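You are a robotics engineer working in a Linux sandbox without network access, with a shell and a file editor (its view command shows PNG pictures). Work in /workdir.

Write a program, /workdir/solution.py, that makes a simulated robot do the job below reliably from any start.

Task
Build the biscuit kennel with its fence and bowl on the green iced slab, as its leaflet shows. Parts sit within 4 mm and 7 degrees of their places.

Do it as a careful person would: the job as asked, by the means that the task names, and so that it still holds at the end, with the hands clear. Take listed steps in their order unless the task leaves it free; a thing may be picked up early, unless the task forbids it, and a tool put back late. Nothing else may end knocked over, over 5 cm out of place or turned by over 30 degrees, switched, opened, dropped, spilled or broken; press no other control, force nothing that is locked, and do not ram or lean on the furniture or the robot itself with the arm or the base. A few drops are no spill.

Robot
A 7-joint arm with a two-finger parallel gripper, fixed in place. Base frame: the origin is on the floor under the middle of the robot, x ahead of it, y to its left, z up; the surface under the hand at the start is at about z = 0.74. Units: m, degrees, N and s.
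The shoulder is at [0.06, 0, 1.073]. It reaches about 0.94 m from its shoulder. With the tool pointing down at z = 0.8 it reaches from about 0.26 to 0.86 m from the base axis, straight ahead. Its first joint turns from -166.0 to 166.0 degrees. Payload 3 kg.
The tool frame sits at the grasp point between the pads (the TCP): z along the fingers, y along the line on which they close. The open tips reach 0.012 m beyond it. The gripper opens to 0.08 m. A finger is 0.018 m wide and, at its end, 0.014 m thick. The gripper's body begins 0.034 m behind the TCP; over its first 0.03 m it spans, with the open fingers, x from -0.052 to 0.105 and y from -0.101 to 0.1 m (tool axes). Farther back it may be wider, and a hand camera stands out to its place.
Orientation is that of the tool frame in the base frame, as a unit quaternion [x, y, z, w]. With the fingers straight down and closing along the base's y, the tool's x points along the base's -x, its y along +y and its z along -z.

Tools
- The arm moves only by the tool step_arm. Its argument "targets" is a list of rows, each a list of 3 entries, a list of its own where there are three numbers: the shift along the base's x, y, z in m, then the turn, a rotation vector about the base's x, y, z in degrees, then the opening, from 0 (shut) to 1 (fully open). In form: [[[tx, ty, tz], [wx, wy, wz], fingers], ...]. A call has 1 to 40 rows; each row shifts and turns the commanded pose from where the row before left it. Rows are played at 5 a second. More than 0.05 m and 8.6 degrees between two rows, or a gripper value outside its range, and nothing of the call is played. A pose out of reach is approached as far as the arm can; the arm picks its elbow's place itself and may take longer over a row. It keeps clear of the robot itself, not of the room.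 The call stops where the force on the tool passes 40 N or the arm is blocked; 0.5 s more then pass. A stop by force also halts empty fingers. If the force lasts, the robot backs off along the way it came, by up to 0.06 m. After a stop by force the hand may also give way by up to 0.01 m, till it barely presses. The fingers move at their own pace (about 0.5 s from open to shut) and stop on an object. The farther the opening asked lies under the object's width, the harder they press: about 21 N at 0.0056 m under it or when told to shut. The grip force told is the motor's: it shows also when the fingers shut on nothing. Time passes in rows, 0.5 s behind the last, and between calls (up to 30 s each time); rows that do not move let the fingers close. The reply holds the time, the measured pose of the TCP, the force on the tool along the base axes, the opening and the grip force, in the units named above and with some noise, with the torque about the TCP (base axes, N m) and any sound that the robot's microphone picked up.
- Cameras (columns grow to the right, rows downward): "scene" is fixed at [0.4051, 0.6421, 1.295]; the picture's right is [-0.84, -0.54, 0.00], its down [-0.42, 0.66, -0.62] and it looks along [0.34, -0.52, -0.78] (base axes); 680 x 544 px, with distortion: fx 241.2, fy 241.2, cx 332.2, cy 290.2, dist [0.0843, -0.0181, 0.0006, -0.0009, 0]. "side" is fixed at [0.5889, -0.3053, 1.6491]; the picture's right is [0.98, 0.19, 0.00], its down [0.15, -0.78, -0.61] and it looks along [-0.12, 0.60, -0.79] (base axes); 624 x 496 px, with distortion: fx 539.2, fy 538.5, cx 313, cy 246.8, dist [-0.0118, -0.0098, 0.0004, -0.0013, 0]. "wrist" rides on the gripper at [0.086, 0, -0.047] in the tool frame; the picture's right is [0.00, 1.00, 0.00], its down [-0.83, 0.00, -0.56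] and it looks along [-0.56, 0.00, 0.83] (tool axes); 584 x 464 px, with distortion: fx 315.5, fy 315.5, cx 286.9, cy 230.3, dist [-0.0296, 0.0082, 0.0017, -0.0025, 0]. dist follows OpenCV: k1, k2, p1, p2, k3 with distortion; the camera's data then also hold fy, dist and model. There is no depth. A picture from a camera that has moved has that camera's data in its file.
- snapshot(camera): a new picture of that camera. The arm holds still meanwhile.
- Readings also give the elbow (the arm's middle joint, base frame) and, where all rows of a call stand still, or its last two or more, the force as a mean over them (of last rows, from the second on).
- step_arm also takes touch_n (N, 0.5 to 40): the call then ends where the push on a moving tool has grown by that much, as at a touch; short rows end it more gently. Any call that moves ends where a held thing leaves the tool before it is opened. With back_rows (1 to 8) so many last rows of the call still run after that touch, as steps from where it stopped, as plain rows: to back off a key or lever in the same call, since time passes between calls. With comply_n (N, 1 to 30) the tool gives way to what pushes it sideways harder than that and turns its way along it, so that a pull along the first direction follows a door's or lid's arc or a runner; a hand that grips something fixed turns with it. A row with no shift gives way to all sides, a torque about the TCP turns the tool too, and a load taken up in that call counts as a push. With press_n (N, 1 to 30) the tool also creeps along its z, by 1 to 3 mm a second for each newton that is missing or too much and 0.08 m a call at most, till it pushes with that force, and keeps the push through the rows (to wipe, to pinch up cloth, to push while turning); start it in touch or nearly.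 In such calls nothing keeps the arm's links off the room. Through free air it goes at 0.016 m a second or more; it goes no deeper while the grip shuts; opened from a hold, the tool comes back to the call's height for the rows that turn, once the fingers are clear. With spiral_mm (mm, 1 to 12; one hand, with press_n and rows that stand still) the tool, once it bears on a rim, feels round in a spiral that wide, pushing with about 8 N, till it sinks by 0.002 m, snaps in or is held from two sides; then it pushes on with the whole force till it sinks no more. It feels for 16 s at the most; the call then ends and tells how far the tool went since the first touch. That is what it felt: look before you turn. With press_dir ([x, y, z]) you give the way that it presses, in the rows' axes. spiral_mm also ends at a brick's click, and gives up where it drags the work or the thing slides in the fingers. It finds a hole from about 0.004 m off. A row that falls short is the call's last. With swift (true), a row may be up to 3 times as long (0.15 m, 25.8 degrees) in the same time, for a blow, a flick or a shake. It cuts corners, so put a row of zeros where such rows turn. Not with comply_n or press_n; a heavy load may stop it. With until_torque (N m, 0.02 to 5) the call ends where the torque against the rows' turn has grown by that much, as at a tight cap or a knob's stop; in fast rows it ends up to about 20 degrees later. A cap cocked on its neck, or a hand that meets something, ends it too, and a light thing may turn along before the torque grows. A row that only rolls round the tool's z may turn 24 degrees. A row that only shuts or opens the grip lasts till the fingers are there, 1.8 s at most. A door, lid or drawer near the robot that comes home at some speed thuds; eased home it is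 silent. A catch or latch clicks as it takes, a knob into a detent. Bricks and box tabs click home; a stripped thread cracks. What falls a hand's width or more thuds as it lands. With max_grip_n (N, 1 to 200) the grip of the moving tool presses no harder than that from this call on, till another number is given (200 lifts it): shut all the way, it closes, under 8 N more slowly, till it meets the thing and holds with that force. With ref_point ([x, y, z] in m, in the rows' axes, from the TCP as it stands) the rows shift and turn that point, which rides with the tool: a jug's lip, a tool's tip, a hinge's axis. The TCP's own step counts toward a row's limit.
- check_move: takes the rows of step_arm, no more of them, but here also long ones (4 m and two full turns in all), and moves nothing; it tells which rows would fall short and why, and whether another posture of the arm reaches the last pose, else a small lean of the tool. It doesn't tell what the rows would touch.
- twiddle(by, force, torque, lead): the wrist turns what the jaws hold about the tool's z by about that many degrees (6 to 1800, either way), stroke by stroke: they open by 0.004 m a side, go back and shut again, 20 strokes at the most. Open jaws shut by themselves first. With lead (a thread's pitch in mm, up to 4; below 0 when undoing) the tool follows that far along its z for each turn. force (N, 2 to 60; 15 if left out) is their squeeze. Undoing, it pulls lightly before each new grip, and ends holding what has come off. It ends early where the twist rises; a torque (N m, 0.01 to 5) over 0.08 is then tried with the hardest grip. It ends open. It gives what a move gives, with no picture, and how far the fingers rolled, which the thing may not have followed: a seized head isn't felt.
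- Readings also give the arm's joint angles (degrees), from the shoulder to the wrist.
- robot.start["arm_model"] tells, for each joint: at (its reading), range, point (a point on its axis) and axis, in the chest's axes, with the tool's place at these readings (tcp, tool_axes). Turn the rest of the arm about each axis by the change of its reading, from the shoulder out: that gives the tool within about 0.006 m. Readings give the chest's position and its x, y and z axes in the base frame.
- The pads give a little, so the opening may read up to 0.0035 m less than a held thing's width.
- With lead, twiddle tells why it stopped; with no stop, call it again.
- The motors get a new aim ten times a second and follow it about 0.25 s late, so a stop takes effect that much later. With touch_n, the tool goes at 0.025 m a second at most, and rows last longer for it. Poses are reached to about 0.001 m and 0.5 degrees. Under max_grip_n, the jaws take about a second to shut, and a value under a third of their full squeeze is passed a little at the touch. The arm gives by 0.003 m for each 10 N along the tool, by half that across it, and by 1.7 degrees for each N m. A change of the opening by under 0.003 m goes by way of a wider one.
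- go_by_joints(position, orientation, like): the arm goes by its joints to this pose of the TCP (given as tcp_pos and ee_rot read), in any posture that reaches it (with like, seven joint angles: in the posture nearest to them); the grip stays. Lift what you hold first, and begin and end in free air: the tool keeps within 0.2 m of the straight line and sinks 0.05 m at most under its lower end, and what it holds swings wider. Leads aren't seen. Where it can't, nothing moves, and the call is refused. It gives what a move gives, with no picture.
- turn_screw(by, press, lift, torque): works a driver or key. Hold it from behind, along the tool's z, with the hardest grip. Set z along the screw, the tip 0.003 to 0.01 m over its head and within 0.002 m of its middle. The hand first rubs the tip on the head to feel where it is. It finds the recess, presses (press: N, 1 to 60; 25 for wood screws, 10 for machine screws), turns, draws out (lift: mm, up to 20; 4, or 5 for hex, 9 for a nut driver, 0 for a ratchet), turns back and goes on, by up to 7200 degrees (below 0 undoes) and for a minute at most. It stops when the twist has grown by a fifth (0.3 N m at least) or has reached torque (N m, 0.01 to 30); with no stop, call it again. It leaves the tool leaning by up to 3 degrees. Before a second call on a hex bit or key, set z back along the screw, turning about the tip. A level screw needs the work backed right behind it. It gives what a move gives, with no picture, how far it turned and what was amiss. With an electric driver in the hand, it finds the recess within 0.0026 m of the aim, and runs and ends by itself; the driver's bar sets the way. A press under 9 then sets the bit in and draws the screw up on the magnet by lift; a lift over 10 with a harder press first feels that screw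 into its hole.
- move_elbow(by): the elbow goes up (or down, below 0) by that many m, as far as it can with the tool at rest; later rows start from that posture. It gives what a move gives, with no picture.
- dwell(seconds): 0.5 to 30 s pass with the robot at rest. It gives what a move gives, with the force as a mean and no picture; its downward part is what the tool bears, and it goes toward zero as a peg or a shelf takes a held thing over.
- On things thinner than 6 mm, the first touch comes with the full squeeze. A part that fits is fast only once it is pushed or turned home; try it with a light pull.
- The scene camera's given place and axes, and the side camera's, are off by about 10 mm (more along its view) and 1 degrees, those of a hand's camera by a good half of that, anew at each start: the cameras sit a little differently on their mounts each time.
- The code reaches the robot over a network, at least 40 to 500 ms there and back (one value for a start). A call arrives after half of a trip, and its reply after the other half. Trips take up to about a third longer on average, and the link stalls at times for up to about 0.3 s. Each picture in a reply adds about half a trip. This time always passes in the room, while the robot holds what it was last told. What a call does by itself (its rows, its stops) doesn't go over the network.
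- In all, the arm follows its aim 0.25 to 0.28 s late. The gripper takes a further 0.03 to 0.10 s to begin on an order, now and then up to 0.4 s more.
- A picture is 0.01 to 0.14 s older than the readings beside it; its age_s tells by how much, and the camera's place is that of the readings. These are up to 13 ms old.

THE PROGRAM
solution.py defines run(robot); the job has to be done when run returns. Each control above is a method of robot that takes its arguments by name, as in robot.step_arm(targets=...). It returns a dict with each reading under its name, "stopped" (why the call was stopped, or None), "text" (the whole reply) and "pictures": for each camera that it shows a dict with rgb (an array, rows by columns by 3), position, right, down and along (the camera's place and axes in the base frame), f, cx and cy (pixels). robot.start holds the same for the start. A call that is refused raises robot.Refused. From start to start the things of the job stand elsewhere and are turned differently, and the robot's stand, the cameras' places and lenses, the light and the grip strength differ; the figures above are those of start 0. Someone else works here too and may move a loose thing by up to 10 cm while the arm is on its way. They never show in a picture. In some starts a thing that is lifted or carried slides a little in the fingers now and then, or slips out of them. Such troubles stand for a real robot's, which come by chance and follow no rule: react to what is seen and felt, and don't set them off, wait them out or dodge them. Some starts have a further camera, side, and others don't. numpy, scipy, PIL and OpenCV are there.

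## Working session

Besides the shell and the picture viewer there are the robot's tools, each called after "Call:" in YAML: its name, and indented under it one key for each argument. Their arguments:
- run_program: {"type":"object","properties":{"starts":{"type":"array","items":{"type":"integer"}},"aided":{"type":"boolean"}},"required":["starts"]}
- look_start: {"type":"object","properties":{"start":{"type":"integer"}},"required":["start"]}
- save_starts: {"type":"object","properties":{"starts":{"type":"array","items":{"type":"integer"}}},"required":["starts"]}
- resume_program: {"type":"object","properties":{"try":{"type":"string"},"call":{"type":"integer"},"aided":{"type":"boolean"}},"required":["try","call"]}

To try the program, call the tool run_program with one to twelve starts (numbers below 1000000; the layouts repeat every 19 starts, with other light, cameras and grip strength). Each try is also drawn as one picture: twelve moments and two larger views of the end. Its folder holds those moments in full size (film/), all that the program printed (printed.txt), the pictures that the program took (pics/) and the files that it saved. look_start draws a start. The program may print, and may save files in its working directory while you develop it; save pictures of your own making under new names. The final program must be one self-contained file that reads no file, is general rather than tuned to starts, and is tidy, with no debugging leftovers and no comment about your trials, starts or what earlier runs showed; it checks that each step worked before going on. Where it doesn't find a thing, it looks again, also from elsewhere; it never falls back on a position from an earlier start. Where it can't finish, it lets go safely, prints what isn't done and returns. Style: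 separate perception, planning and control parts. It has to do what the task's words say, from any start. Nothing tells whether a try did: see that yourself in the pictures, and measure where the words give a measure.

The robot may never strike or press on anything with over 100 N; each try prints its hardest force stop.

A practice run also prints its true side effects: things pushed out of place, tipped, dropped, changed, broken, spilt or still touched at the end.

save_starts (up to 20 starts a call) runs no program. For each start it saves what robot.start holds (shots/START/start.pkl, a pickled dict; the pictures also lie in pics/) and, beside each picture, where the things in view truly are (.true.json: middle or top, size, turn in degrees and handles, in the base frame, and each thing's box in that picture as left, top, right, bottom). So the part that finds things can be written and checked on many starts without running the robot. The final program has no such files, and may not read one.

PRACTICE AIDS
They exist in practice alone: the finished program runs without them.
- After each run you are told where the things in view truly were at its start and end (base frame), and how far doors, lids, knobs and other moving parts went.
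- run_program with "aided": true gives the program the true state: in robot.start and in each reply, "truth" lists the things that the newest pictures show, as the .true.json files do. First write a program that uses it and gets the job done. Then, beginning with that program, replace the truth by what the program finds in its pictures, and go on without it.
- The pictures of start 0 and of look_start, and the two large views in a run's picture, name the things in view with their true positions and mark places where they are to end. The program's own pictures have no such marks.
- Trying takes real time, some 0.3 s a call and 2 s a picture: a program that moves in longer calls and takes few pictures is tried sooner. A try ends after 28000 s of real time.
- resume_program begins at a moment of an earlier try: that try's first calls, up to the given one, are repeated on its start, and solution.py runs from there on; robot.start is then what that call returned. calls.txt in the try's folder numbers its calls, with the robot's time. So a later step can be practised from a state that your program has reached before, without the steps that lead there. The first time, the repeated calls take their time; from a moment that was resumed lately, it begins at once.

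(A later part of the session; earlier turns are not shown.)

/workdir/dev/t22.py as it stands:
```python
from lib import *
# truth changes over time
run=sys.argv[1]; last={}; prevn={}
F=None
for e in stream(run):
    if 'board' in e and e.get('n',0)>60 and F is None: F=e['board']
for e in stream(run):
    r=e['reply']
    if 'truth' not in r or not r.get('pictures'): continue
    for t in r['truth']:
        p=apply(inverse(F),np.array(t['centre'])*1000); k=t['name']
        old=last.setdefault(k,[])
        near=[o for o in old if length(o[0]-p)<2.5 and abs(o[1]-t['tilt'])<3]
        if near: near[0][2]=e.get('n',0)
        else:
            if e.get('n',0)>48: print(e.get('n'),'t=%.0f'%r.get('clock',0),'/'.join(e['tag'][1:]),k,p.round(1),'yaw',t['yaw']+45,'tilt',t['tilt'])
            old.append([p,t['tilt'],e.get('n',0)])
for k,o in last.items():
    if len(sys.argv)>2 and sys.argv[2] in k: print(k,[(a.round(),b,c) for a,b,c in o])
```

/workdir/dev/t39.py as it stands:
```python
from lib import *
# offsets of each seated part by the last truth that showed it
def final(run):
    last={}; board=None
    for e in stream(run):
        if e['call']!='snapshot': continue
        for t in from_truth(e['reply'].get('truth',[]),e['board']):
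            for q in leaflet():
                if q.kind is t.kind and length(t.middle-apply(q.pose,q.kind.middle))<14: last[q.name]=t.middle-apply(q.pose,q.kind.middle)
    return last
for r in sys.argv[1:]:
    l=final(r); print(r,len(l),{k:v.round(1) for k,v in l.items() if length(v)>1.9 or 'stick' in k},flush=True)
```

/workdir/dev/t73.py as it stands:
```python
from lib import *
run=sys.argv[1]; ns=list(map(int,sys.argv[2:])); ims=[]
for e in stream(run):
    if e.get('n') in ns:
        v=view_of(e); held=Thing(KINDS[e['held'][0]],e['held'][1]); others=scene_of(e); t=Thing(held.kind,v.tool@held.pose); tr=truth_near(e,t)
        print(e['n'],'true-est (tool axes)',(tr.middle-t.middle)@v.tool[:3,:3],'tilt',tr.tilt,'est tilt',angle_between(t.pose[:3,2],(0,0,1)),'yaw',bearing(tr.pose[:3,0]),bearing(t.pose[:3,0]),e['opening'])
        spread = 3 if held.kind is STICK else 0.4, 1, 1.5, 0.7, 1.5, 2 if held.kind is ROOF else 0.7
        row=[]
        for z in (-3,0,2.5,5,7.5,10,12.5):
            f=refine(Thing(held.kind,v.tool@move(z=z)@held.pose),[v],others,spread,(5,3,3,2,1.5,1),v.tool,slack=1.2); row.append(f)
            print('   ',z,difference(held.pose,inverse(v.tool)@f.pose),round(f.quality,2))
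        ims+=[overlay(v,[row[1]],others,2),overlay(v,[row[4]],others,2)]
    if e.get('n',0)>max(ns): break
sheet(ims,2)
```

Call:
run_program:
  starts: [224,225,226,227,228,229,230,231,232,233,234,235]
  aided: true

```text
start 224: the program ran to its end; ended at 749 s after 373 calls; force stops 0; side effects: none; picture: runs/024_start224/film.png
truly, at the start (base frame, m): closed biscuit gable middle [0.384, 0.627, 0.799], turned -45.0 degrees; biscuit doorway gable middle [0.331, 0.574, 0.799], turned -45.0 degrees; biscuit side wall middle [0.278, 0.521, 0.78], turned -45.0 degrees; biscuit side wall middle [0.225, 0.468, 0.78], turned -45.0 degrees; dark biscuit roof middle [0.706, 0.263, 0.761], turned -45.0 degrees; dark biscuit roof middle [0.796, 0.1, 0.761], turned 136.0 degrees; red striped ridge stick middle [0.666, 0.146, 0.763], turned 45.0 degrees; green striped fence post middle [0.185, 0.417, 0.765], turned 13.0 degrees; green striped fence post middle [0.508, 0.074, 0.765], turned 8.0 degrees; green striped fence post middle [0.45, 0.289, 0.774], turned -127.0 degrees; green striped fence post middle [0.223, 0.518, 0.774], turned 156.0 degrees; pink wafer rail middle [0.628, 0.107, 0.76], turned -45.0 degrees; pink wafer rail middle [0.589, 0.069, 0.76], turned -45.0 degrees; little carob bowl middle [0.547, 0.166, 0.758], turned 128.0 degrees; white baking board middle [0.494, 0.355, 0.751], turned -45.0 degrees; iced lawn slab middle [0.532, 0.394, 0.763], turned -45.0 degrees
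truly, at the end (base frame, m): closed biscuit gable middle [0.528, 0.461, 0.817], turned -45.0 degrees; biscuit doorway gable middle [0.472, 0.404, 0.817], turned -45.0 degrees; biscuit side wall middle [0.528, 0.405, 0.798], turned -135.0 degrees; biscuit side wall middle [0.472, 0.461, 0.798], turned -135.0 degrees; dark biscuit roof middle [0.475, 0.458, 0.857], turned -45.0 degrees; dark biscuit roof middle [0.526, 0.408, 0.857], turned 135.0 degrees; red striped ridge stick middle [0.5, 0.433, 0.873], turned -45.0 degrees; green striped fence post middle [0.597, 0.301, 0.792], turned 13.0 degrees; green striped fence post middle [0.564, 0.267, 0.792], turned 53.0 degrees; green striped fence post middle [0.507, 0.323, 0.792], turned -127.0 degrees; green striped fence post middle [0.655, 0.357, 0.792], turned 66.0 degrees; pink wafer rail middle [0.626, 0.329, 0.805], turned 44.0 degrees; pink wafer rail middle [0.535, 0.295, 0.805], turned 135.0 degrees; little carob bowl middle [0.59, 0.361, 0.776], turned 158.0 degrees; iced lawn slab middle [0.532, 0.394, 0.763], turned -45.0 degrees; white baking board middle [0.494, 0.355, 0.751], turned -45.0 degrees

start 225: the program ran to its end; ended at 783 s after 382 calls; force stops 0; side effects: none; picture: runs/024_start225/film.png
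truly, at the start (base frame, m): closed biscuit gable middle [0.454, 0.698, 0.799], turned -45.0 degrees; biscuit doorway gable middle [0.401, 0.645, 0.799], turned -45.0 degrees; biscuit side wall middle [0.348, 0.592, 0.78], turned -45.0 degrees; biscuit side wall middle [0.295, 0.539, 0.78], turned -45.0 degrees; dark biscuit roof middle [0.776, 0.334, 0.761], turned -45.0 degrees; dark biscuit roof middle [0.851, 0.26, 0.761], turned -45.0 degrees; red striped ridge stick middle [0.737, 0.217, 0.763], turned 45.0 degrees; green striped fence post middle [0.469, 0.439, 0.774], turned 132.0 degrees; green striped fence post middle [0.448, 0.559, 0.774], turned 139.0 degrees; green striped fence post middle [0.302, 0.58, 0.774], turned -100.0 degrees; green striped fence post middle [0.648, 0.269, 0.774], turned -71.0 degrees; pink wafer rail middle [0.699, 0.178, 0.76], turned -45.0 degrees; pink wafer rail middle [0.66, 0.14, 0.76], turned -45.0 degrees; little carob bowl middle [0.571, 0.208, 0.758], turned -72.0 degrees
truly, at the end (base frame, m): closed biscuit gable middle [0.6, 0.532, 0.817], turned -45.0 degrees; biscuit doorway gable middle [0.544, 0.475, 0.817], turned -45.0 degrees; biscuit side wall middle [0.6, 0.476, 0.798], turned -135.0 degrees; biscuit side wall middle [0.543, 0.531, 0.798], turned -135.0 degrees; dark biscuit roof middle [0.546, 0.528, 0.857], turned -45.0 degrees; dark biscuit roof middle [0.596, 0.477, 0.857], turned -45.0 degrees; red striped ridge stick middle [0.571, 0.503, 0.873], turned 135.0 degrees; green striped fence post middle [0.577, 0.394, 0.792], turned -121.0 degrees; green striped fence post middle [0.668, 0.371, 0.792], turned -128.0 degrees; green striped fence post middle [0.725, 0.428, 0.792], turned -174.0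 degrees; green striped fence post middle [0.634, 0.337, 0.792], turned -42.0 degrees; pink wafer rail middle [0.697, 0.4, 0.805], turned 45.0 degrees; pink wafer rail middle [0.606, 0.365, 0.805], turned 135.0 degrees; little carob bowl middle [0.66, 0.433, 0.776], turned -28.0 degrees; iced lawn slab middle [0.603, 0.465, 0.763], turned -45.0 degrees; white baking board middle [0.564, 0.426, 0.751], turned -45.0 degrees

start 226: the program ran to its end; ended at 1216 s after 590 calls; force stops 0; side effects: none; picture: runs/024_start226/film.png
truly, at the start (base frame, m): closed biscuit gable middle [0.525, 0.698, 0.799], turned -45.0 degrees; biscuit doorway gable middle [0.472, 0.645, 0.799], turned -45.0 degrees; biscuit side wall middle [0.419, 0.592, 0.78], turned -45.0 degrees; biscuit side wall middle [0.366, 0.539, 0.78], turned -45.0 degrees; dark biscuit roof middle [0.847, 0.334, 0.761], turned -45.0 degrees; dark biscuit roof middle [0.914, 0.232, 0.761], turned -102.0 degrees; red striped ridge stick middle [0.808, 0.217, 0.763], turned 45.0 degrees; green striped fence post middle [0.567, 0.601, 0.774], turned -154.0 degrees; green striped fence post middle [0.363, 0.599, 0.774], turned -42.0 degrees; green striped fence post middle [0.49, 0.673, 0.774], turned 100.0 degrees; green striped fence post middle [0.837, 0.133, 0.774], turned 144.0 degrees; pink wafer rail middle [0.769, 0.178, 0.76], turned -45.0 degrees; pink wafer rail middle [0.73, 0.14, 0.76], turned -45.0 degrees; little carob bowl middle [0.485, 0.358, 0.758], turned 100.0 degrees
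truly, at the end (base frame, m): closed biscuit gable middle [0.67, 0.532, 0.817], turned 135.0 degrees; biscuit doorway gable middle [0.614, 0.475, 0.817], turned -45.0 degrees; biscuit side wall middle [0.67, 0.475, 0.798], turned -135.0 degrees; biscuit side wall middle [0.614, 0.531, 0.798], turned -135.0 degrees; dark biscuit roof middle [0.616, 0.528, 0.857], turned -45.0 degrees; dark biscuit roof middle [0.668, 0.479, 0.857], turned -45.0 degrees; red striped ridge stick middle [0.642, 0.503, 0.873], turned 135.0 degrees; green striped fence post middle [0.648, 0.394, 0.792], turned -49.0 degrees; green striped fence post middle [0.796, 0.429, 0.792], turned 93.0 degrees; green striped fence post middle [0.739, 0.372, 0.792], turned 115.0 degrees; green striped fence post middle [0.705, 0.337, 0.792], turned -168.0 degrees; pink wafer rail middle [0.767, 0.399, 0.805], turned 45.0 degrees; pink wafer rail middle [0.676, 0.365, 0.805], turned 135.0 degrees; little carob bowl middle [0.731, 0.432, 0.776], turned 114.0 degrees; iced lawn slab middle [0.674, 0.465, 0.763], turned -45.0 degrees; white baking board middle [0.635, 0.426, 0.751], turned -45.0 degrees

start 227: the program ran to its end; ended at 916 s after 399 calls; force stops 0; side effects: none; picture: runs/024_start227/film.png
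truly, at the start (base frame, m): closed biscuit gable middle [0.49, 0.592, 0.799], turned -45.0 degrees; biscuit doorway gable middle [0.437, 0.539, 0.799], turned -45.0 degrees; biscuit side wall middle [0.384, 0.486, 0.78], turned -45.0 degrees; biscuit side wall middle [0.331, 0.433, 0.78], turned -45.0 degrees; dark biscuit roof middle [0.812, 0.228, 0.761], turned -45.0 degrees; dark biscuit roof middle [0.886, 0.153, 0.761], turned -45.0 degrees; red striped ridge stick middle [0.772, 0.111, 0.763], turned 45.0 degrees; green striped fence post middle [0.38, 0.611, 0.774], turned 162.0 degrees; green striped fence post middle [0.456, 0.443, 0.774], turned -134.0 degrees; green striped fence post middle [0.252, 0.404, 0.765], turned -104.0 degrees; green striped fence post middle [0.501, 0.516, 0.774], turned 74.0 degrees; pink wafer rail middle [0.734, 0.072, 0.76], turned -45.0 degrees; pink wafer rail middle [0.695, 0.033, 0.76], turned -45.0 degrees; little carob bowl middle [0.489, 0.174, 0.75], turned -161.0 degrees; white baking board middle [0.6, 0.32, 0.751], turned -45.0 degrees; iced lawn slab middle [0.639, 0.359, 0.763], turned -45.0 degrees
truly, at the end (base frame, m): closed biscuit gable middle [0.635, 0.425, 0.817], turned -45.0 degrees; biscuit doorway gable middle [0.579, 0.368, 0.817], turned -45.0 degrees; biscuit side wall middle [0.635, 0.368, 0.798], turned -135.0 degrees; biscuit side wall middle [0.579, 0.425, 0.798], turned -135.0 degrees; dark biscuit roof middle [0.58, 0.421, 0.857], turned 135.0 degrees; dark biscuit roof middle [0.633, 0.372, 0.857], turned -45.0 degrees; red striped ridge stick middle [0.606, 0.396, 0.873], turned -45.0 degrees; green striped fence post middle [0.76, 0.321, 0.792], turned 117.0 degrees; green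 striped fence post middle [0.613, 0.287, 0.792], turned -1.0 degrees; green striped fence post middle [0.703, 0.264, 0.792], turned -102.0 degrees; green striped fence post middle [0.669, 0.23, 0.792], turned 163.0 degrees; pink wafer rail middle [0.732, 0.292, 0.805], turned 45.0 degrees; pink wafer rail middle [0.642, 0.259, 0.805], turned 135.0 degrees; little carob bowl middle [0.696, 0.326, 0.776], turned -159.0 degrees; iced lawn slab middle [0.638, 0.358, 0.763], turned -45.0 degrees; white baking board middle [0.599, 0.319, 0.751], turned -45.0 degrees

start 228: the program ran to its end; ended at 816 s after 391 calls; force stops 0; side effects: none; picture: runs/024_start228/film.png
truly, at the start (base frame, m): closed biscuit gable middle [0.419, 0.592, 0.799], turned -45.0 degrees; biscuit doorway gable middle [0.366, 0.539, 0.799], turned -45.0 degrees; biscuit side wall middle [0.313, 0.486, 0.78], turned -45.0 degrees; biscuit side wall middle [0.26, 0.433, 0.78], turned -45.0 degrees; dark biscuit roof middle [0.741, 0.228, 0.761], turned -45.0 degrees; dark biscuit roof middle [0.838, 0.157, 0.761], turned -134.0 degrees; red striped ridge stick middle [0.702, 0.111, 0.763], turned 45.0 degrees; green striped fence post middle [0.384, 0.197, 0.765], turned 127.0 degrees; green striped fence post middle [0.321, 0.282, 0.765], turned -143.0 degrees; green striped fence post middle [0.506, 0.149, 0.774], turned 91.0 degrees; green striped fence post middle [0.441, 0.159, 0.765], turned -148.0 degrees; pink wafer rail middle [0.663, 0.072, 0.76], turned -45.0 degrees; pink wafer rail middle [0.624, 0.033, 0.76], turned -45.0 degrees; little carob bowl middle [0.373, 0.251, 0.758], turned -179.0 degrees; white baking board middle [0.529, 0.32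, 0.751], turned -45.0 degrees; iced lawn slab middle [0.568, 0.359, 0.763], turned -45.0 degrees
truly, at the end (base frame, m): closed biscuit gable middle [0.564, 0.426, 0.817], turned -45.0 degrees; biscuit doorway gable middle [0.507, 0.37, 0.817], turned -45.0 degrees; biscuit side wall middle [0.564, 0.369, 0.798], turned -135.0 degrees; biscuit side wall middle [0.507, 0.426, 0.798], turned -135.0 degrees; dark biscuit roof middle [0.51, 0.423, 0.857], turned -45.0 degrees; dark biscuit roof middle [0.561, 0.372, 0.857], turned 135.0 degrees; red striped ridge stick middle [0.535, 0.398, 0.873], turned -44.0 degrees; green striped fence post middle [0.633, 0.265, 0.792], turned 81.0 degrees; green striped fence post middle [0.69, 0.322, 0.792], turned 156.0 degrees; green striped fence post middle [0.542, 0.288, 0.792], turned 108.0 degrees; green striped fence post middle [0.599, 0.232, 0.792], turned 167.0 degrees; pink wafer rail middle [0.663, 0.294, 0.805], turned 45.0 degrees; pink wafer rail middle [0.571, 0.261, 0.805], turned 136.0 degrees; little carob bowl middle [0.625, 0.326, 0.776], turned 93.0 degrees; iced lawn slab middle [0.568, 0.359, 0.763], turned -45.0 degrees; white baking board middle [0.529, 0.32, 0.751], turned -45.0 degrees

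start 229: the program ran to its end; ended at 819 s after 380 calls; force stops 0; side effects: none; picture: runs/024_start229/film.png
truly, at the start (base frame, m): closed biscuit gable middle [0.454, 0.557, 0.799], turned -45.0 degrees; biscuit doorway gable middle [0.401, 0.504, 0.799], turned -45.0 degrees; biscuit side wall middle [0.348, 0.451, 0.78], turned -45.0 degrees; biscuit side wall middle [0.295, 0.398, 0.78], turned -45.0 degrees; dark biscuit roof middle [0.776, 0.193, 0.761], turned -45.0 degrees; dark biscuit roof middle [0.851, 0.118, 0.761], turned -45.0 degrees; red striped ridge stick middle [0.737, 0.076, 0.763], turned 45.0 degrees; green striped fence post middle [0.583, 0.07, 0.774], turned -40.0 degrees; green striped fence post middle [0.417, 0.424, 0.774], turned 151.0 degrees; green striped fence post middle [0.491, 0.09, 0.765], turned -81.0 degrees; green striped fence post middle [0.452, 0.289, 0.774], turned 88.0 degrees; pink wafer rail middle [0.699, 0.037, 0.76], turned -45.0 degrees; pink wafer rail middle [0.66, -0.002, 0.76], turned -45.0 degrees; little carob bowl middle [0.406, 0.183, 0.75], turned 107.0 degrees; white baking board middle [0.564, 0.284, 0.751], turned -45.0 degrees; iced lawn slab middle [0.603, 0.323, 0.763], turned -45.0 degrees
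truly, at the end (base frame, m): closed biscuit gable middle [0.6, 0.39, 0.817], turned -45.0 degrees; biscuit doorway gable middle [0.543, 0.334, 0.817], turned -45.0 degrees; biscuit side wall middle [0.599, 0.334, 0.798], turned -135.0 degrees; biscuit side wall middle [0.543, 0.391, 0.798], turned -135.0 degrees; dark biscuit roof middle [0.546, 0.388, 0.857], turned -45.0 degrees; dark biscuit roof middle [0.596, 0.336, 0.857], turned -45.0 degrees; red striped ridge stick middle [0.572, 0.363, 0.873], turned 135.0 degrees; green striped fence post middle [0.634, 0.196, 0.792], turned 4.0 degrees; green striped fence post middle [0.725, 0.286, 0.792], turned 158.0 degrees; green striped fence post middle [0.669, 0.23, 0.792], turned -21.0 degrees; green striped fence post middle [0.578, 0.253, 0.792], turned 162.0 degrees; pink wafer rail middle [0.698, 0.258, 0.805], turned 45.0 degrees; pink wafer rail middle [0.607, 0.224, 0.805], turned 135.0 degrees; little carob bowl middle [0.661, 0.292, 0.776], turned 18.0 degrees; iced lawn slab middle [0.603, 0.323, 0.763], turned -45.0 degrees; white baking board middle [0.564, 0.284, 0.751], turned -45.0 degrees

start 230: the program ran to its end; ended at 750 s after 363 calls; force stops 0; side effects: none; picture: runs/024_start230/film.png
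truly, at the start (base frame, m): closed biscuit gable middle [0.454, 0.698, 0.799], turned -45.0 degrees; biscuit doorway gable middle [0.401, 0.645, 0.799], turned -45.0 degrees; biscuit side wall middle [0.348, 0.592, 0.78], turned -45.0 degrees; biscuit side wall middle [0.295, 0.539, 0.78], turned -45.0 degrees; dark biscuit roof middle [0.776, 0.334, 0.761], turned -45.0 degrees; dark biscuit roof middle [0.87, 0.22, 0.761], turned 91.0 degrees; red striped ridge stick middle [0.737, 0.217, 0.763], turned 45.0 degrees; green striped fence post middle [0.43, 0.313, 0.765], turned -135.0 degrees; green striped fence post middle [0.179, 0.555, 0.765], turned 140.0 degrees; green striped fence post middle [0.643, 0.246, 0.774], turned -176.0 degrees; green striped fence post middle [0.295, 0.501, 0.774], turned 127.0 degrees; pink wafer rail middle [0.699, 0.178, 0.76], turned -45.0 degrees; pink wafer rail middle [0.66, 0.14, 0.76], turned -45.0 degrees; little carob bowl middle [0.503, 0.267, 0.758], turned 7.0 degrees
truly, at the end (base frame, m): closed biscuit gable middle [0.599, 0.531, 0.817], turned -45.0 degrees; biscuit doorway gable middle [0.543, 0.475, 0.817], turned -45.0 degrees; biscuit side wall middle [0.599, 0.475, 0.798], turned -135.0 degrees; biscuit side wall middle [0.543, 0.532, 0.798], turned -135.0 degrees; dark biscuit roof middle [0.545, 0.528, 0.857], turned -45.0 degrees; dark biscuit roof middle [0.597, 0.478, 0.857], turned 135.0 degrees; red striped ridge stick middle [0.571, 0.503, 0.873], turned 135.0 degrees; green striped fence post middle [0.635, 0.338, 0.792], turned -120.0 degrees; green striped fence post middle [0.725, 0.428, 0.792], turned 94.0 degrees; green striped fence post middle [0.577, 0.394, 0.792], turned -131.0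 degrees; green striped fence post middle [0.668, 0.372, 0.792], turned 146.0 degrees; pink wafer rail middle [0.697, 0.4, 0.805], turned 45.0 degrees; pink wafer rail middle [0.606, 0.367, 0.805], turned 135.0 degrees; little carob bowl middle [0.661, 0.432, 0.776], turned 15.0 degrees; iced lawn slab middle [0.603, 0.465, 0.763], turned -45.0 degrees; white baking board middle [0.564, 0.426, 0.751], turned -45.0 degrees

start 231: the program ran to its end; ended at 795 s after 394 calls; force stops 0; side effects: none; picture: runs/024_start231/film.png
truly, at the start (base frame, m): closed biscuit gable middle [0.455, 0.556, 0.799], turned -45.0 degrees; biscuit doorway gable middle [0.402, 0.503, 0.799], turned -45.0 degrees; biscuit side wall middle [0.349, 0.45, 0.78], turned -45.0 degrees; biscuit side wall middle [0.296, 0.397, 0.78], turned -45.0 degrees; dark biscuit roof middle [0.776, 0.192, 0.761], turned -45.0 degrees; dark biscuit roof middle [0.841, 0.093, 0.761], turned 145.0 degrees; red striped ridge stick middle [0.737, 0.075, 0.763], turned 45.0 degrees; green striped fence post middle [0.507, 0.472, 0.774], turned 48.0 degrees; green striped fence post middle [0.439, 0.155, 0.765], turned 159.0 degrees; green striped fence post middle [0.459, 0.121, 0.765], turned -119.0 degrees; green striped fence post middle [0.337, 0.286, 0.774], turned 161.0 degrees; pink wafer rail middle [0.699, 0.037, 0.76], turned -45.0 degrees; pink wafer rail middle [0.66, -0.002, 0.76], turned -45.0 degrees; little carob bowl middle [0.573, 0.084, 0.758], turned -98.0 degrees; iced lawn slab middle [0.603, 0.323, 0.763], turned -45.0 degrees; white baking board middle [0.564, 0.284, 0.751], turned -45.0 degrees
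truly, at the end (base frame, m): closed biscuit gable middle [0.599, 0.39, 0.817], turned -45.0 degrees; biscuit doorway gable middle [0.543, 0.334, 0.817], turned -45.0 degrees; biscuit side wall middle [0.598, 0.334, 0.798], turned -135.0 degrees; biscuit side wall middle [0.542, 0.39, 0.798], turned -135.0 degrees; dark biscuit roof middle [0.547, 0.388, 0.857], turned -45.0 degrees; dark biscuit roof middle [0.597, 0.337, 0.857], turned 135.0 degrees; red striped ridge stick middle [0.571, 0.361, 0.873], turned 135.0 degrees; green striped fence post middle [0.667, 0.23, 0.792], turned 172.0 degrees; green striped fence post middle [0.577, 0.253, 0.792], turned 145.0 degrees; green striped fence post middle [0.633, 0.196, 0.792], turned -165.0 degrees; green striped fence post middle [0.725, 0.285, 0.792], turned 116.0 degrees; pink wafer rail middle [0.696, 0.257, 0.805], turned 44.0 degrees; pink wafer rail middle [0.606, 0.225, 0.805], turned 135.0 degrees; little carob bowl middle [0.66, 0.29, 0.776], turned -53.0 degrees; iced lawn slab middle [0.603, 0.323, 0.763], turned -45.0 degrees; white baking board middle [0.564, 0.284, 0.751], turned -45.0 degrees

start 232: the program ran to its end; ended at 805 s after 392 calls; force stops 0; side effects: none; picture: runs/024_start232/film.png
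truly, at the start (base frame, m): closed biscuit gable middle [0.525, 0.627, 0.799], turned -45.0 degrees; biscuit doorway gable middle [0.472, 0.574, 0.799], turned -45.0 degrees; biscuit side wall middle [0.419, 0.521, 0.78], turned -45.0 degrees; biscuit side wall middle [0.366, 0.468, 0.78], turned -45.0 degrees; dark biscuit roof middle [0.847, 0.263, 0.761], turned -45.0 degrees; dark biscuit roof middle [0.921, 0.189, 0.761], turned -45.0 degrees; red striped ridge stick middle [0.808, 0.146, 0.763], turned 45.0 degrees; green striped fence post middle [0.582, 0.196, 0.774], turned 165.0 degrees; green striped fence post middle [0.633, 0.241, 0.774], turned -134.0 degrees; green striped fence post middle [0.503, 0.613, 0.774], turned -103.0 degrees; green striped fence post middle [0.79, 0.289, 0.774], turned -156.0 degrees; pink wafer rail middle [0.769, 0.108, 0.76], turned -45.0 degrees; pink wafer rail middle [0.73, 0.069, 0.76], turned -45.0 degrees; little carob bowl middle [0.665, 0.15, 0.758], turned 84.0 degrees; white baking board middle [0.635, 0.355, 0.751], turned -45.0 degrees; iced lawn slab middle [0.674, 0.394, 0.763], turned -45.0 degrees
truly, at the end (base frame, m): closed biscuit gable middle [0.67, 0.461, 0.817], turned -45.0 degrees; biscuit doorway gable middle [0.613, 0.405, 0.817], turned -45.0 degrees; biscuit side wall middle [0.67, 0.405, 0.798], turned -135.0 degrees; biscuit side wall middle [0.614, 0.461, 0.798], turned -135.0 degrees; dark biscuit roof middle [0.617, 0.459, 0.857], turned 135.0 degrees; dark biscuit roof middle [0.667, 0.408, 0.857], turned -45.0 degrees; red striped ridge stick middle [0.642, 0.433, 0.873], turned 135.0 degrees; green striped fence post middle [0.739, 0.301, 0.792], turned -149.0 degrees;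 green striped fence post middle [0.648, 0.324, 0.792], turned -92.0 degrees; green striped fence post middle [0.795, 0.358, 0.792], turned -162.0 degrees; green striped fence post middle [0.705, 0.267, 0.792], turned -52.0 degrees; pink wafer rail middle [0.768, 0.33, 0.805], turned 45.0 degrees; pink wafer rail middle [0.677, 0.295, 0.805], turned 135.0 degrees; little carob bowl middle [0.732, 0.362, 0.776], turned 132.0 degrees; iced lawn slab middle [0.674, 0.394, 0.763], turned -45.0 degrees; white baking board middle [0.635, 0.355, 0.751], turned -45.0 degrees

start 233: the program ran to its end; ended at 750 s after 356 calls; force stops 0; side effects: none; picture: runs/024_start233/film.png
truly, at the start (base frame, m): closed biscuit gable middle [0.525, 0.627, 0.799], turned -45.0 degrees; biscuit doorway gable middle [0.472, 0.574, 0.799], turned -45.0 degrees; biscuit side wall middle [0.419, 0.521, 0.78], turned -45.0 degrees; biscuit side wall middle [0.366, 0.468, 0.78], turned -45.0 degrees; dark biscuit roof middle [0.847, 0.263, 0.761], turned -45.0 degrees; dark biscuit roof middle [0.921, 0.189, 0.761], turned -45.0 degrees; red striped ridge stick middle [0.808, 0.146, 0.763], turned 45.0 degrees; green striped fence post middle [0.398, 0.384, 0.774], turned 140.0 degrees; green striped fence post middle [0.654, 0.209, 0.774], turned -162.0 degrees; green striped fence post middle [0.54, 0.342, 0.774], turned -112.0 degrees; green striped fence post middle [0.662, 0.113, 0.774], turned 24.0 degrees; pink wafer rail middle [0.769, 0.107, 0.76], turned -45.0 degrees; pink wafer rail middle [0.73, 0.069, 0.76], turned -45.0 degrees; little carob bowl middle [0.469, 0.303, 0.758], turned 169.0 degrees; white baking board middle [0.635, 0.355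, 0.751], turned -45.0 degrees; iced lawn slab middle [0.674, 0.394, 0.763], turned -45.0 degrees
truly, at the end (base frame, m): closed biscuit gable middle [0.67, 0.461, 0.817], turned -45.0 degrees; biscuit doorway gable middle [0.613, 0.404, 0.817], turned -45.0 degrees; biscuit side wall middle [0.669, 0.404, 0.798], turned -135.0 degrees; biscuit side wall middle [0.613, 0.461, 0.798], turned -135.0 degrees; dark biscuit roof middle [0.616, 0.458, 0.857], turned 135.0 degrees; dark biscuit roof middle [0.667, 0.407, 0.857], turned -45.0 degrees; red striped ridge stick middle [0.642, 0.433, 0.873], turned 135.0 degrees; green striped fence post middle [0.795, 0.357, 0.792], turned 35.0 degrees; green striped fence post middle [0.704, 0.267, 0.792], turned -133.0 degrees; green striped fence post middle [0.648, 0.323, 0.792], turned -65.0 degrees; green striped fence post middle [0.738, 0.301, 0.792], turned 83.0 degrees; pink wafer rail middle [0.766, 0.329, 0.805], turned 45.0 degrees; pink wafer rail middle [0.676, 0.296, 0.805], turned 135.0 degrees; little carob bowl middle [0.732, 0.361, 0.776], turned 138.0 degrees; iced lawn slab middle [0.674, 0.394, 0.763], turned -45.0 degrees; white baking board middle [0.635, 0.355, 0.751], turned -45.0 degrees

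start 234: the program ran to its end; ended at 844 s after 437 calls; force stops 0; side effects: none; picture: runs/024_start234/film.png
truly, at the start (base frame, m): closed biscuit gable middle [0.348, 0.663, 0.799], turned -45.0 degrees; biscuit doorway gable middle [0.295, 0.61, 0.799], turned -45.0 degrees; biscuit side wall middle [0.242, 0.557, 0.78], turned -45.0 degrees; biscuit side wall middle [0.189, 0.504, 0.78], turned -45.0 degrees; dark biscuit roof middle [0.67, 0.299, 0.761], turned -45.0 degrees; dark biscuit roof middle [0.737, 0.125, 0.761], turned -45.0 degrees; red striped ridge stick middle [0.631, 0.182, 0.763], turned 45.0 degrees; green striped fence post middle [0.339, 0.312, 0.774], turned -45.0 degrees; green striped fence post middle [0.279, 0.353, 0.774], turned -69.0 degrees; green striped fence post middle [0.467, 0.195, 0.774], turned 143.0 degrees; green striped fence post middle [0.467, 0.258, 0.774], turned -32.0 degrees; pink wafer rail middle [0.592, 0.143, 0.76], turned -45.0 degrees; pink wafer rail middle [0.554, 0.104, 0.76], turned -45.0 degrees; little carob bowl middle [0.665, 0.051, 0.758], turned 120.0 degrees; white baking board middle [0.458, 0.391, 0.751], turned -45.0 degrees; iced lawn slab middle [0.497, 0.429, 0.763], turned -45.0 degrees
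truly, at the end (base frame, m): closed biscuit gable middle [0.493, 0.497, 0.817], turned -45.0 degrees; biscuit doorway gable middle [0.437, 0.44, 0.817], turned -45.0 degrees; biscuit side wall middle [0.493, 0.44, 0.798], turned -135.0 degrees; biscuit side wall middle [0.437, 0.497, 0.798], turned -135.0 degrees; dark biscuit roof middle [0.439, 0.493, 0.857], turned -45.0 degrees; dark biscuit roof middle [0.49, 0.443, 0.857], turned -45.0 degrees; red striped ridge stick middle [0.464, 0.467, 0.873], turned 135.0 degrees; green striped fence post middle [0.562, 0.336, 0.792], turned -31.0 degrees; green striped fence post middle [0.618, 0.393, 0.792], turned -130.0 degrees; green striped fence post middle [0.528, 0.303, 0.792], turned 176.0 degrees; green striped fence post middle [0.471, 0.359, 0.792], turned -34.0 degrees; pink wafer rail middle [0.591, 0.365, 0.805], turned 45.0 degrees; pink wafer rail middle [0.5, 0.331, 0.805], turned 135.0 degrees; little carob bowl middle [0.555, 0.397, 0.776], turned -134.0 degrees; iced lawn slab middle [0.497, 0.43, 0.763], turned -45.0 degrees; white baking board middle [0.458, 0.391, 0.751], turned -45.0 degrees

start 235: the program ran to its end; ended at 941 s after 435 calls; force stops 0; side effects: none; picture: runs/024_start235/film.png
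truly, at the start (base frame, m): closed biscuit gable middle [0.525, 0.556, 0.799], turned -45.0 degrees; biscuit doorway gable middle [0.472, 0.503, 0.799], turned -45.0 degrees; biscuit side wall middle [0.419, 0.45, 0.78], turned -45.0 degrees; biscuit side wall middle [0.366, 0.397, 0.78], turned -45.0 degrees; dark biscuit roof middle [0.847, 0.192, 0.761], turned -45.0 degrees; dark biscuit roof middle [0.946, 0.042, 0.761], turned -40.0 degrees; red striped ridge stick middle [0.808, 0.075, 0.763], turned 45.0 degrees; green striped fence post middle [0.416, 0.279, 0.774], turned 70.0 degrees; green striped fence post middle [0.342, 0.473, 0.774], turned 167.0 degrees; green striped fence post middle [0.433, 0.322, 0.774], turned -38.0 degrees; green striped fence post middle [0.359, 0.359, 0.774], turned -68.0 degrees; pink wafer rail middle [0.769, 0.037, 0.76], turned -45.0 degrees; pink wafer rail middle [0.73, -0.002, 0.76], turned -45.0 degrees; little carob bowl middle [0.478, 0.193, 0.755], turned 29.0 degrees
truly, at the end (base frame, m): closed biscuit gable middle [0.67, 0.39, 0.817], turned -45.0 degrees; biscuit doorway gable middle [0.613, 0.333, 0.817], turned -45.0 degrees; biscuit side wall middle [0.669, 0.333, 0.798], turned -135.0 degrees; biscuit side wall middle [0.613, 0.39, 0.798], turned -135.0 degrees; dark biscuit roof middle [0.616, 0.387, 0.857], turned -45.0 degrees; dark biscuit roof middle [0.668, 0.337, 0.857], turned -45.0 degrees; red striped ridge stick middle [0.641, 0.361, 0.873], turned 132.0 degrees; green striped fence post middle [0.705, 0.196, 0.792], turned 85.0 degrees; green striped fence post middle [0.795, 0.286, 0.792], turned 47.0 degrees; green striped fence post middle [0.648, 0.253, 0.792], turned 173.0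 degrees; green striped fence post middle [0.739, 0.229, 0.792], turned -54.0 degrees; pink wafer rail middle [0.768, 0.258, 0.805], turned 45.0 degrees; pink wafer rail middle [0.677, 0.225, 0.805], turned 135.0 degrees; little carob bowl middle [0.732, 0.291, 0.776], turned -33.0 degrees; iced lawn slab middle [0.674, 0.323, 0.763], turned -45.0 degrees; white baking board middle [0.635, 0.284, 0.751], turned -45.0 degrees
```

```bash
cd /workdir; cat > dev/sum.sh <<'EOF'
for d in /workdir/runs/$1_start*; do echo "== ${d##*/} touches $(grep -c 'touch (' $d/log.txt) nudges $(grep 'touch (' $d/log.txt | grep -vc 'touch (0, 0)')"; grep "Setback\|END\|Traceback\|PARK\|DRAG\|stuck\|!!\|Not done" $d/log.txt | sed 's/; the commanded.*//' | cut -c1-150; done
EOF
bash dev/sum.sh 024; cd dev; python t39.py $(cd ../runs; ls -d 024*)
```

```text
== 024_start224 touches 17 nudges 0
[373] END [] clock 748.9 calls 373 cpu 54
== 024_start225 touches 15 nudges 0
[382] END [] clock 783.0 calls 382 cpu 61
== 024_start226 touches 42 nudges 20
[163] Setback: stopped in row 8: the held thing left the tool
[217] right roof: roof PARK roof [135.  -90.   -0.2] yaw 90.0 tilt 0.0 q 1.00 cost 12.3 from [336.7  62.1  12.4] w 18 h -131 lean 39 post [   6.   18.
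[516] Setback: the rail does not go in.
[590] END [] clock 1216.0 calls 590 cpu 127
== 024_start227 touches 22 nudges 0
[399] END [] clock 915.9 calls 399 cpu 54
== 024_start228 touches 15 nudges 0
[391] END [] clock 815.7 calls 391 cpu 65
== 024_start229 touches 15 nudges 0
[276] post 4: DRAG post [-203.1   -5.2   33.6] yaw 109.9 tilt 178.7 q 0.52 by [ 5.5 10.7  0.   0.   0.   0. ] h (150.00000000000003, array([-0., -0., 
[283] Setback: something is in the way.
[380] END [] clock 818.9 calls 380 cpu 70
== 024_start230 touches 13 nudges 0
[266] Setback: stopped in row 9: the held thing left the tool
[363] END [] clock 750.0 calls 363 cpu 55
== 024_start231 touches 18 nudges 0
[394] END [] clock 795.2 calls 394 cpu 53
== 024_start232 touches 14 nudges 0
[392] END [] clock 804.6 calls 392 cpu 50
== 024_start233 touches 14 nudges 0
[356] END [] clock 749.5 calls 356 cpu 57
== 024_start234 touches 16 nudges 0
[277] Setback: stopped in row 12: the held thing left the tool
[437] END [] clock 844.4 calls 437 cpu 56
== 024_start235 touches 16 nudges 0
[435] END [] clock 941.1 calls 435 cpu 80
024_start224 14 {'ridge stick': array([-0.1, -0.1, -0.7])}
024_start225 14 {'ridge stick': array([ 0. , -0.5, -0.5])}
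024_start226 14 {'left wall': array([ 1.3, -0.2, -1.6]), 'right roof': array([ 1. ,  1.2, -1.6]), 'ridge stick': array([ 0.9, -0.2, -1.9]), 'post 4': array([ 0.1,  1.4, -1.7])}
024_start227 14 {'left roof': array([-0.9, -2. , -0.4]), 'ridge stick': array([-0.1, -1.2, -0.7])}
024_start228 14 {'ridge stick': array([-0.7, -0.7, -1. ]), 'side rail': array([ 1.4,  1.2, -0.7])}
024_start229 14 {'ridge stick': array([ 0. ,  1. , -0.7])}
024_start230 14 {'ridge stick': array([ 0.8, -0.3, -0.4])}
024_start231 14 {'ridge stick': array([ 0.9, -0.7, -0.6])}
024_start232 14 {'ridge stick': array([ 0.6,  0.1, -0.7])}
024_start233 14 {'ridge stick': array([ 0.5,  0.6, -0.3])}
024_start234 14 {'ridge stick': array([ 0.2, -2. , -1.1])}
024_start235 14 {'right roof': array([ 1. ,  1.6, -0.5]), 'ridge stick': array([ 0.2, -0.4, -0.8])}
```

```bash
cd /workdir; awk -F'[][]' '$2>=262 && $2<=300' runs/024_start229/log.txt | cut -c1-200; grep -m3 review runs/024_start229/log.txt | cut -c1-400; echo; grep "touch (\|held \[\|to seat\|Setback\|SLAB" runs/024_start226/log.txt | cut -c1-110 | tail -82
```

```text
[263]      gripped 13.2 [ 0.4 -0.1 -0.7] [-0.5 -0.5  0.3 -0.3  0.   0. ]
[267]      held [ 0.4  0.5  0.1 -0.1  0.5 -0. ] 1.11
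[270]      touch (0, 0) -0.5 [ 0.   0.1 -0.5 -0.   0.1  0.2] [-0.4  0.2  1.5]
[274]      examine post [112.   35.4  18.3] yaw 135.0 tilt 0.0 q 1.39 [0.4 0. ]
[276]      examine post [111.9  35.4  18.2] yaw 135.0 tilt 0.0 q 1.36 [0.5 0. ]
[276]    seated [0.5 0. ]
[276] post 4: DRAG post [-203.1   -5.2   33.6] yaw 109.9 tilt 178.7 q 0.52 by [ 5.5 10.7  0.   0.   0.   0. ] h (150.00000000000003, array([-0., -0., -0.]))
[280]      examine post [-203.5   -5.6   33.5] yaw 109.8 tilt 178.5 q 0.59 [0.6 0.6]
[282]      examine post [-203.1   -5.    33.5] yaw 109.8 tilt 179.7 q 0.57 [0.5 1.5]
[283] Setback: something is in the way.
[296]    review 0 []
[296] post 4: post to seat cost 2.8 from [-202.7   -5.    22.9] w 14 h 58 lean 0 post [245.  25.  37.] h 60 lean 0 post [80. 47.  8.]
[299]      examine post [-202.2   -4.7   -1.7] yaw -167.2 tilt 0.0 q 0.88 [0.7 0. ]
[48]    review 0 ['post [-203.1   -5.2   33.6] yaw 109.9 tilt 178.7 q 0.52']
[296]    review 0 []
[379]    review 0 []

[215]    SLAB MOVED [-1.9 -0.  -0.   0.  -0.  -0.4] 0.390848464667594 0.6369504972167567
[230]      held [-0.6  0.5  3.2  0.1 -1.4  0.9] 0.91
[241] right roof: roof to seat cost 3.9 from [133.  -89.9  11.8] w 18 h 91 lean 8 post [113.  48. -20.] h 180 
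[243]    SLAB MOVED [ 1.5  1.7 -0.   0.  -0.   0.2] 0.24711276339173346 0.8982767566251276
[253]    SLAB MOVED [ 1.  -0.3  0.  -0.   0.  -0.1] 0.3307511083569426 0.7101695205724474
[253]      held [-0.3 -0.1  3.8  0.  -0.2  0. ] 0.63
[256]      touch (0, 0) -3.4 [-0.7  0.8 -3.4  0.1 -0.1  0.3] [-1.6 -0.1  1.7]
[262] ridge stick: ridge stick to seat cost 2.3 from [269.1 -25.3  13.2] w 12 h -180 lean 0 post [  22.   57. 
[273]    SLAB MOVED [-1.2  0.1 -0.   0.  -0.  -0. ] 0.5031600945514113 0.880021818967509
[273]      held [ 1.8 -0.3 -0.2  0.   0.3  0.1] 1.71
[275]      touch (0, 0) -1.0 [-0.1 -0.3 -1.  -0.3  0.3 -0.1] [0.3 0.3 0.3]
[281] bowl: bowl to seat cost 5.9 from [ -58.1 -154.4    9.7] w 32 h 151 lean 8 post [252.  19. -70.] h 165 le
[293]      held [ 0.1 -0.   1.6 -0.  -0.3  0. ] 0.94
[295]      touch (0, 0) 0.1 [ 1.  -0.9  0.1  0.2  0.3 -0.2] [-1.2 -0.5 -0.7]
[301] post 1: post to seat cost 4.6 from [-172.3   75.5   25.3] w 14 h 15 lean 8 post [21. 58. 83.] h 120 lean
[306]    SLAB MOVED [-0.5 -0.8  0.  -0.   0.  -0.1] 0.533296209059592 0.7640051758836895
[314]    SLAB MOVED [ 1.   0.4  0.   0.  -0.   0.3] 0.5146708566084903 1.0160139317433055
[314]      held [ 0.4  1.4 -0.4 -0.4  0.5  0.1] 1.46
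[316]      touch (0, 0) 9.4 [-0.2 -0.1  9.4 -0.1  0.3  0.1] [ 0.4 -0.3  0. ]
[318]      touch (0, 0) 0.3 [-0.1 -1.8  0.3  0.4  0.1  0. ] [2.2 2.3 0.2]
[324] post 2: post to seat cost 2.9 from [349.3 -65.   25.6] w 14 h 72 lean 0 post [ 15.  61. -17.] h 120 lean
[337]      held [ 0.2 -0.2  0.3  0.3  0.2  0. ] 0.89
[339]      touch (0, 0) 0.2 [ 0.6 -0.4  0.2 -0.3  0.  -0.1] [ 0.4 -0.1  0.2]
[345]    SLAB MOVED [-0.6  1.   0.  -0.   0.  -0.3] 0.8416555876469047 1.0944853322042085
[345] post 3: post to seat cost 3.2 from [-277.2   71.8   24.8] w 14 h 120 lean 8 post [ 29.  48. -19.] h 135 
[360]    SLAB MOVED [ 0.3 -1.3  0.  -0.  -0.   0.2] 0.7068303568628466 1.0802896540366806
[360]      held [ 0.9  0.7 -0.9 -0.1  1.2  0. ] 1.36
[363]      touch (0, 0) 0.1 [ 0.2 -0.7  0.1 -0.2  0.1  0.2] [-0.4  0.4  0.4]
[369] post 4: post to seat cost 5.0 from [-315.3  -69.4   25.1] w 14 h 90 lean 24 post [43. 78. 17.] h -135 le
[385]    SLAB MOVED [-0.8 -0.   0.   0.  -0.  -0.1] 0.7122730950021748 1.0276893267684835
[385]      held [ 0.   0.5 -0.7 -0.3  0.  -0.1] 1.15
[387]      touch (0, 0) 8.9 [ 0.4  0.1  8.9  0.3 -0.  -0.3] [ 0.6 -1.3  1.8]
[389]      touch (0, 0) 0.7 [ 0.3  0.2  0.7  0.4  0.2 -0.3] [0.6 0.3 2.7]
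[395] side rail: rail to seat cost 3.1 from [260.8 -78.8  10. ] w 22 h -1 lean 8 post [86. 40. 64.] h 90 lean 
[410]    SLAB MOVED [ 0.8  0.3 -0.   0.  -0.   0. ] 0.6402647029507935 1.073004428153864
[410]      held [-0.   0.5  1.2  0.  -0.3  0.1] 0.43
[415]      touch (0, 0) 14.1 [ 0.2  0.6 14.1  0.3  0.2  0.5] [-0.1 -0.8  0.1]
[417]      touch (0, 0) 14.1 [-0.5  0.6 14.1  0.2  0.3  0.5] [-0.1  1.3  3.5]
[419]      held [ 0.1  0.   0.2 -0.   0.3 -0. ] 0.46
[422]      touch (0, 0) 14.1 [ 0.7  0.2 14.1 -0.   0.2 -0. ] [-0.5 -0.2  0.9]
[424]      touch (0, 0) 14.0 [ 0.3 -0.1 14.  -0.1  0.4 -0. ] [-0.8  0.6  3.2]
[426]      held [ 0.  -0.   0.  -0.   0.1 -0. ] 0.44
[430]      touch (-2.5, 0) 14.1 [-0.   0.4 14.1 -0.  -0.1 -0. ] [ 0.9 -0.1 -0.1]
[432]      touch (-2.5, 0) 13.8 [ 0.6  0.3 13.8 -0.2  0.  -0. ] [-0.2 -0.9  2.9]
[434]      held [ 0.  0.  0. -0.  0.  0.] 0.45
[438]      touch (2.5, 0) 14.1 [ 0.3  0.5 14.1 -0.2  0.  -0. ] [0.1 0.4 1. ]
[440]      touch (2.5, 0) 13.7 [ 0.3  1.  13.7 -0.1  0.1 -0.1] [0.1 0.3 3.8]
[442]      held [ 0.  0. -0. -0.  0. -0.] 0.44
[447]      touch (0, 2.5) 14.1 [ 1.2 -0.2 14.1  0.1  0.4 -0.1] [ 0.8 -0.5  1.7]
[449]      touch (0, 2.5) 14.0 [-0.   0.6 14.  -0.1 -0.3 -0.1] [0.4 0.1 3.2]
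[451]      held [ 0. -0.  0. -0.  0. -0.] 0.44
[456]      touch (0, -2.5) 14.1 [-0.1  0.5 14.1 -0.2 -0.1 -0.1] [ 1.  -0.6  1. ]
[458]      touch (0, -2.5) 14.1 [-0.3  0.2 14.1 -0.2  0.3 -0.2] [0.  0.1 2.4]
[460]      held [ 0.1 -0.  -0.1 -0.   0.2 -0.1] 0.45
[465]      touch (0, 0) 14.3 [ 0.3  0.2 14.3  0.   0.1  0. ] [ 0.4 -1.1  1.9]
[467]      touch (0, 0) 14.1 [ 0.5  1.1 14.1 -0.4 -0.1 -0.1] [-0.8 -0.5  2.4]
[469]      held [-0.   0.   0.2  0.  -0.3  0.2] 0.45
[472]      touch (-3, 2.5) 13.8 [ 0.4  0.4 13.8 -0.1  0.1  0.2] [-0.4  1.1  0.7]
[474]      touch (-3, 2.5) 13.9 [ 0.3 -0.4 13.9 -0.   0.2  0.2] [-0.6  0.8  3.1]
[476]      held [ 0. -0. -0. -0.  0. -0.] 0.45
[481]      touch (3, -2.5) 14.0 [-0.3  0.2 14.  -0.1 -0.2 -0.1] [-0.  -0.1  0.8]
[483]      touch (3, -2.5) 13.8 [-0.1  0.6 13.8 -0.2  0.1 -0.2] [0.2 0.4 3.1]
[485]      held [ 0.   0.  -0.1 -0.   0.1 -0.1] 0.46
[490]      touch (-3, -2.5) 14.2 [ 0.2  0.3 14.2  0.2 -0.   0.3] [ 0.2 -0.4  1.2]
[492]      touch (-3, -2.5) 13.9 [ 1.   0.6 13.9 -0.2  0.2  0.2] [-0.8  0.2  3.1]
[494]      held [ 0.   0.   0.  -0.  -0.1  0. ] 0.46
[496]      touch (3, 2.5) 14.0 [ 0.5  0.8 14.  -0.1  0.2 -0.2] [ 0.3 -0.4  0.7]
[498]      touch (3, 2.5) 13.7 [ 0.4  0.1 13.7 -0.2  0.  -0.3] [ 0.8 -0.1  3.7]
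[500]      held [ 0.1 -0.1 -0.2 -0.   0.3 -0.1] 0.46
[504]      touch (-5, 0) 14.2 [ 0.6 -0.3 14.2 -0.2 -0.3 -0.2] [-0.1  1.1  1.1]
[506]      touch (-5, 0) 14.2 [-0.2 -0.6 14.2 -0.5 -0.1 -0.2] [-0.4  0.1  2.8]
[508]      held [-0.   0.1  0.2  0.  -0.3  0.1] 0.45
[512]      touch (5, 0) 13.9 [-0.2 -0.2 13.9  0.2  0.2  0.2] [0.6 0.1 0.5]
[514]      touch (5, 0) 13.7 [-0.4 -0.1 13.7 -0.1 -0.2 -0. ] [0.4 0.4 3.5]
[516]      held [ 0.  -0.  -0.  -0.   0.1  0. ] 0.46
[516] Setback: the rail does not go in.
[530] side rail: rail to seat cost 3.2 from [111.1  90.   71.8] w 22 h 90 lean 8 post [ 19.  54. -16.] h 90 le
[540]      held [-0.  -0.4 -0.2  0.2  0.  -0.1] 1.09
[543]      touch (0, 0) 0.1 [ 0.2 -0.   0.1 -0.   0.3  0.1] [-0.3  0.4  0.4]
[549] front rail: rail to seat cost 2.3 from [ 270.3 -134.9   10.1] w 22 h -0 lean 0 post [115.  39.  57.] h 1
[562]      held [-0.5  0.8  0.4  0.  -0.9  0.4] 0.89
[565]      touch (0, 0) -0.7 [-0.3 -0.  -0.7  0.   0.3 -0.3] [0.3 0.1 1.4]
```

```bash
cd /workdir; awk -F'[][]' '$2>=394 && $2<=412 || $2>=516 && $2<=536' runs/024_start226/log.txt | cut -c1-200; cd dev; python t73.py 024_start226 410; python t22.py 024_start226 | grep "rail" | head; cd ..;  awk -F'[][]' '$2<=163' runs/024_start226/log.txt | grep "touch (\|held \[\|to seat\|Setback\|SLAB" | cut -c1-110
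```

```text
[395]      examine post [111.7 115.4  18.4] yaw -135.0 tilt 0.0 q 0.58 [0.6 0. ]
[395]    seated [0.6 0. ]
[395] side rail: rail to seat cost 3.1 from [260.8 -78.8  10. ] w 22 h -1 lean 8 post [86. 40. 64.] h 90 lean 8 post [ 20.  53. -16.]
[399]      examine rail [260.9 -79.2  10.6] yaw 0.3 tilt 0.0 q 0.48 [0.7 1.3]
[401]      examine rail [261.1 -79.3  10.5] yaw 0.2 tilt 0.0 q 0.52 [0.8 1.2]
[407]      gripped 19.8 [ 0.2  0.4 -0.1] [ 1.5  0.2 -1.1  0.2  0.3 -0. ]
[410]    SLAB MOVED [ 0.8  0.3 -0.   0.  -0.   0. ] 0.6402647029507935 1.073004428153864
[410]      held [-0.   0.5  1.2  0.  -0.3  0.1] 0.43
[516]      held [ 0.  -0.  -0.  -0.   0.1  0. ] 0.46
[516] Setback: the rail does not go in.
[530]    review 0 ['post [111.7 115.4  18.4] yaw -135.0 tilt 0.0 q 0.58', 'bowl [64.1 72.2 18. ] yaw 165.0 tilt 0.0 q 0.49']
[530] side rail: rail to seat cost 3.2 from [111.1  90.   71.8] w 22 h 90 lean 8 post [ 19.  54. -16.] h 90 lean 8 post [ 32.  49. -17.]
[532]      examine rail [111.   89.8  71.8] yaw -90.1 tilt 0.0 q 1.09 [0.2 0.1]
[534]      examine rail [111.1  89.9  71.8] yaw -90.0 tilt 0.0 q 1.17 [0.1 0. ]
410 true-est (tool axes) [-9.7  -0.11  2.93] tilt 0 est tilt 0.23654383437811613 yaw 90.0 90.09819628332939 19.8
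    -3 [-0.05 -1.05 -2.76  0.03 -0.46  0.1 ] 0.35
    0 [-0.02  0.42  1.23  0.   -0.27  0.06] 0.43
    2.5 [ 0.06  0.45  1.62 -0.06  0.27  0.04] 0.44
    5 [-0.03 -0.07  5.16  0.01 -0.16  0.04] 0.19
    7.5 [ 0.06 -0.32  7.01  0.04  0.23  0.09] 0.16
    10 [ 0.02 -0.76 10.17  0.12  0.07  0.08] 0.16
    12.5 [-0.05 -0.93 11.84  0.13 -0.13 -0.04] 0.15
410 t=0 work_on/deliver/carry/regard_held/look pink wafer rail [111.6  84.2  88.4] yaw 90.0 tilt 0
419 t=0 work_on/deliver/insert/regard_held/look pink wafer rail [112.3  84.9  76.4] yaw 91.0 tilt 0
434 t=0 work_on/deliver/insert/regard_held/look pink wafer rail [113.   81.4  76.4] yaw 90.0 tilt 0
476 t=0 work_on/deliver/insert/regard_held/look pink wafer rail [109.4  80.7  77.4] yaw 90.0 tilt 0
485 t=0 work_on/deliver/insert/regard_held/look pink wafer rail [113.7  87.7  76.4] yaw 90.0 tilt 0
494 t=0 work_on/deliver/insert/regard_held/look pink wafer rail [115.8  81.4  77.4] yaw 90.0 tilt 0
500 t=0 work_on/deliver/insert/regard_held/look pink wafer rail [109.4  87.7  76.4] yaw 90.0 tilt 0
524 t=0 recover/search/look_around/look_at/look pink wafer rail [111.6  89.9  70.4] yaw 90.0 tilt 0
540 t=0 work_on/deliver/carry/regard_held/look pink wafer rail [114.4  74.3  89.4] yaw 90.0 tilt 1
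547 t=0 work_on/deliver/examine/look pink wafer rail [113.   74.3  54.4] yaw 90.0 tilt 0
[87] back gable: closed gable to seat cost 9.0 from [-270.   115.3   50.2] w 8 h -180 lean 11 post [  7.  59. 
[99]      held [ 0.5 -0.6 -0.7 -0.1  0.4 -0.3] 1.15
[102]      touch (0, 0) -0.2 [-0.4  0.5 -0.2  0.2  0.   0.1] [ 0.1 -0.9  0.5]
[108] front gable: doorway gable to seat cost 1.1 from [-270.1   40.5   50.2] w 8 h 180 lean 0 post [ 41.  57.
[119]      held [ 0.6  0.9  0.3 -0.3  0.4 -0.4] 1.21
[121]      touch (0, 0) 0.0 [-0.3 -1.   0.   0.   0.1  0.3] [-0.5 -0.8  0. ]
[127] right wall: side wall to seat cost 1.1 from [-270.2  -34.5   30.6] w 8 h 180 lean 0 post [111.  43. -76.
[141]      held [ 0.2  0.7  0.5 -0.4  0.2  0. ] 1.15
[145]      touch (0, 0) -0.2 [-0.7  0.2 -0.2 -0.1  0.1 -0.1] [-0.7 -0.1  1.3]
[151] left wall: side wall to seat cost 1.2 from [-270.3 -109.9   31.2] w 8 h 180 lean 0 post [184.  34. -75.]
[163] Setback: stopped in row 8: the held thing left the tool; the commanded pose is now the measured one.
```

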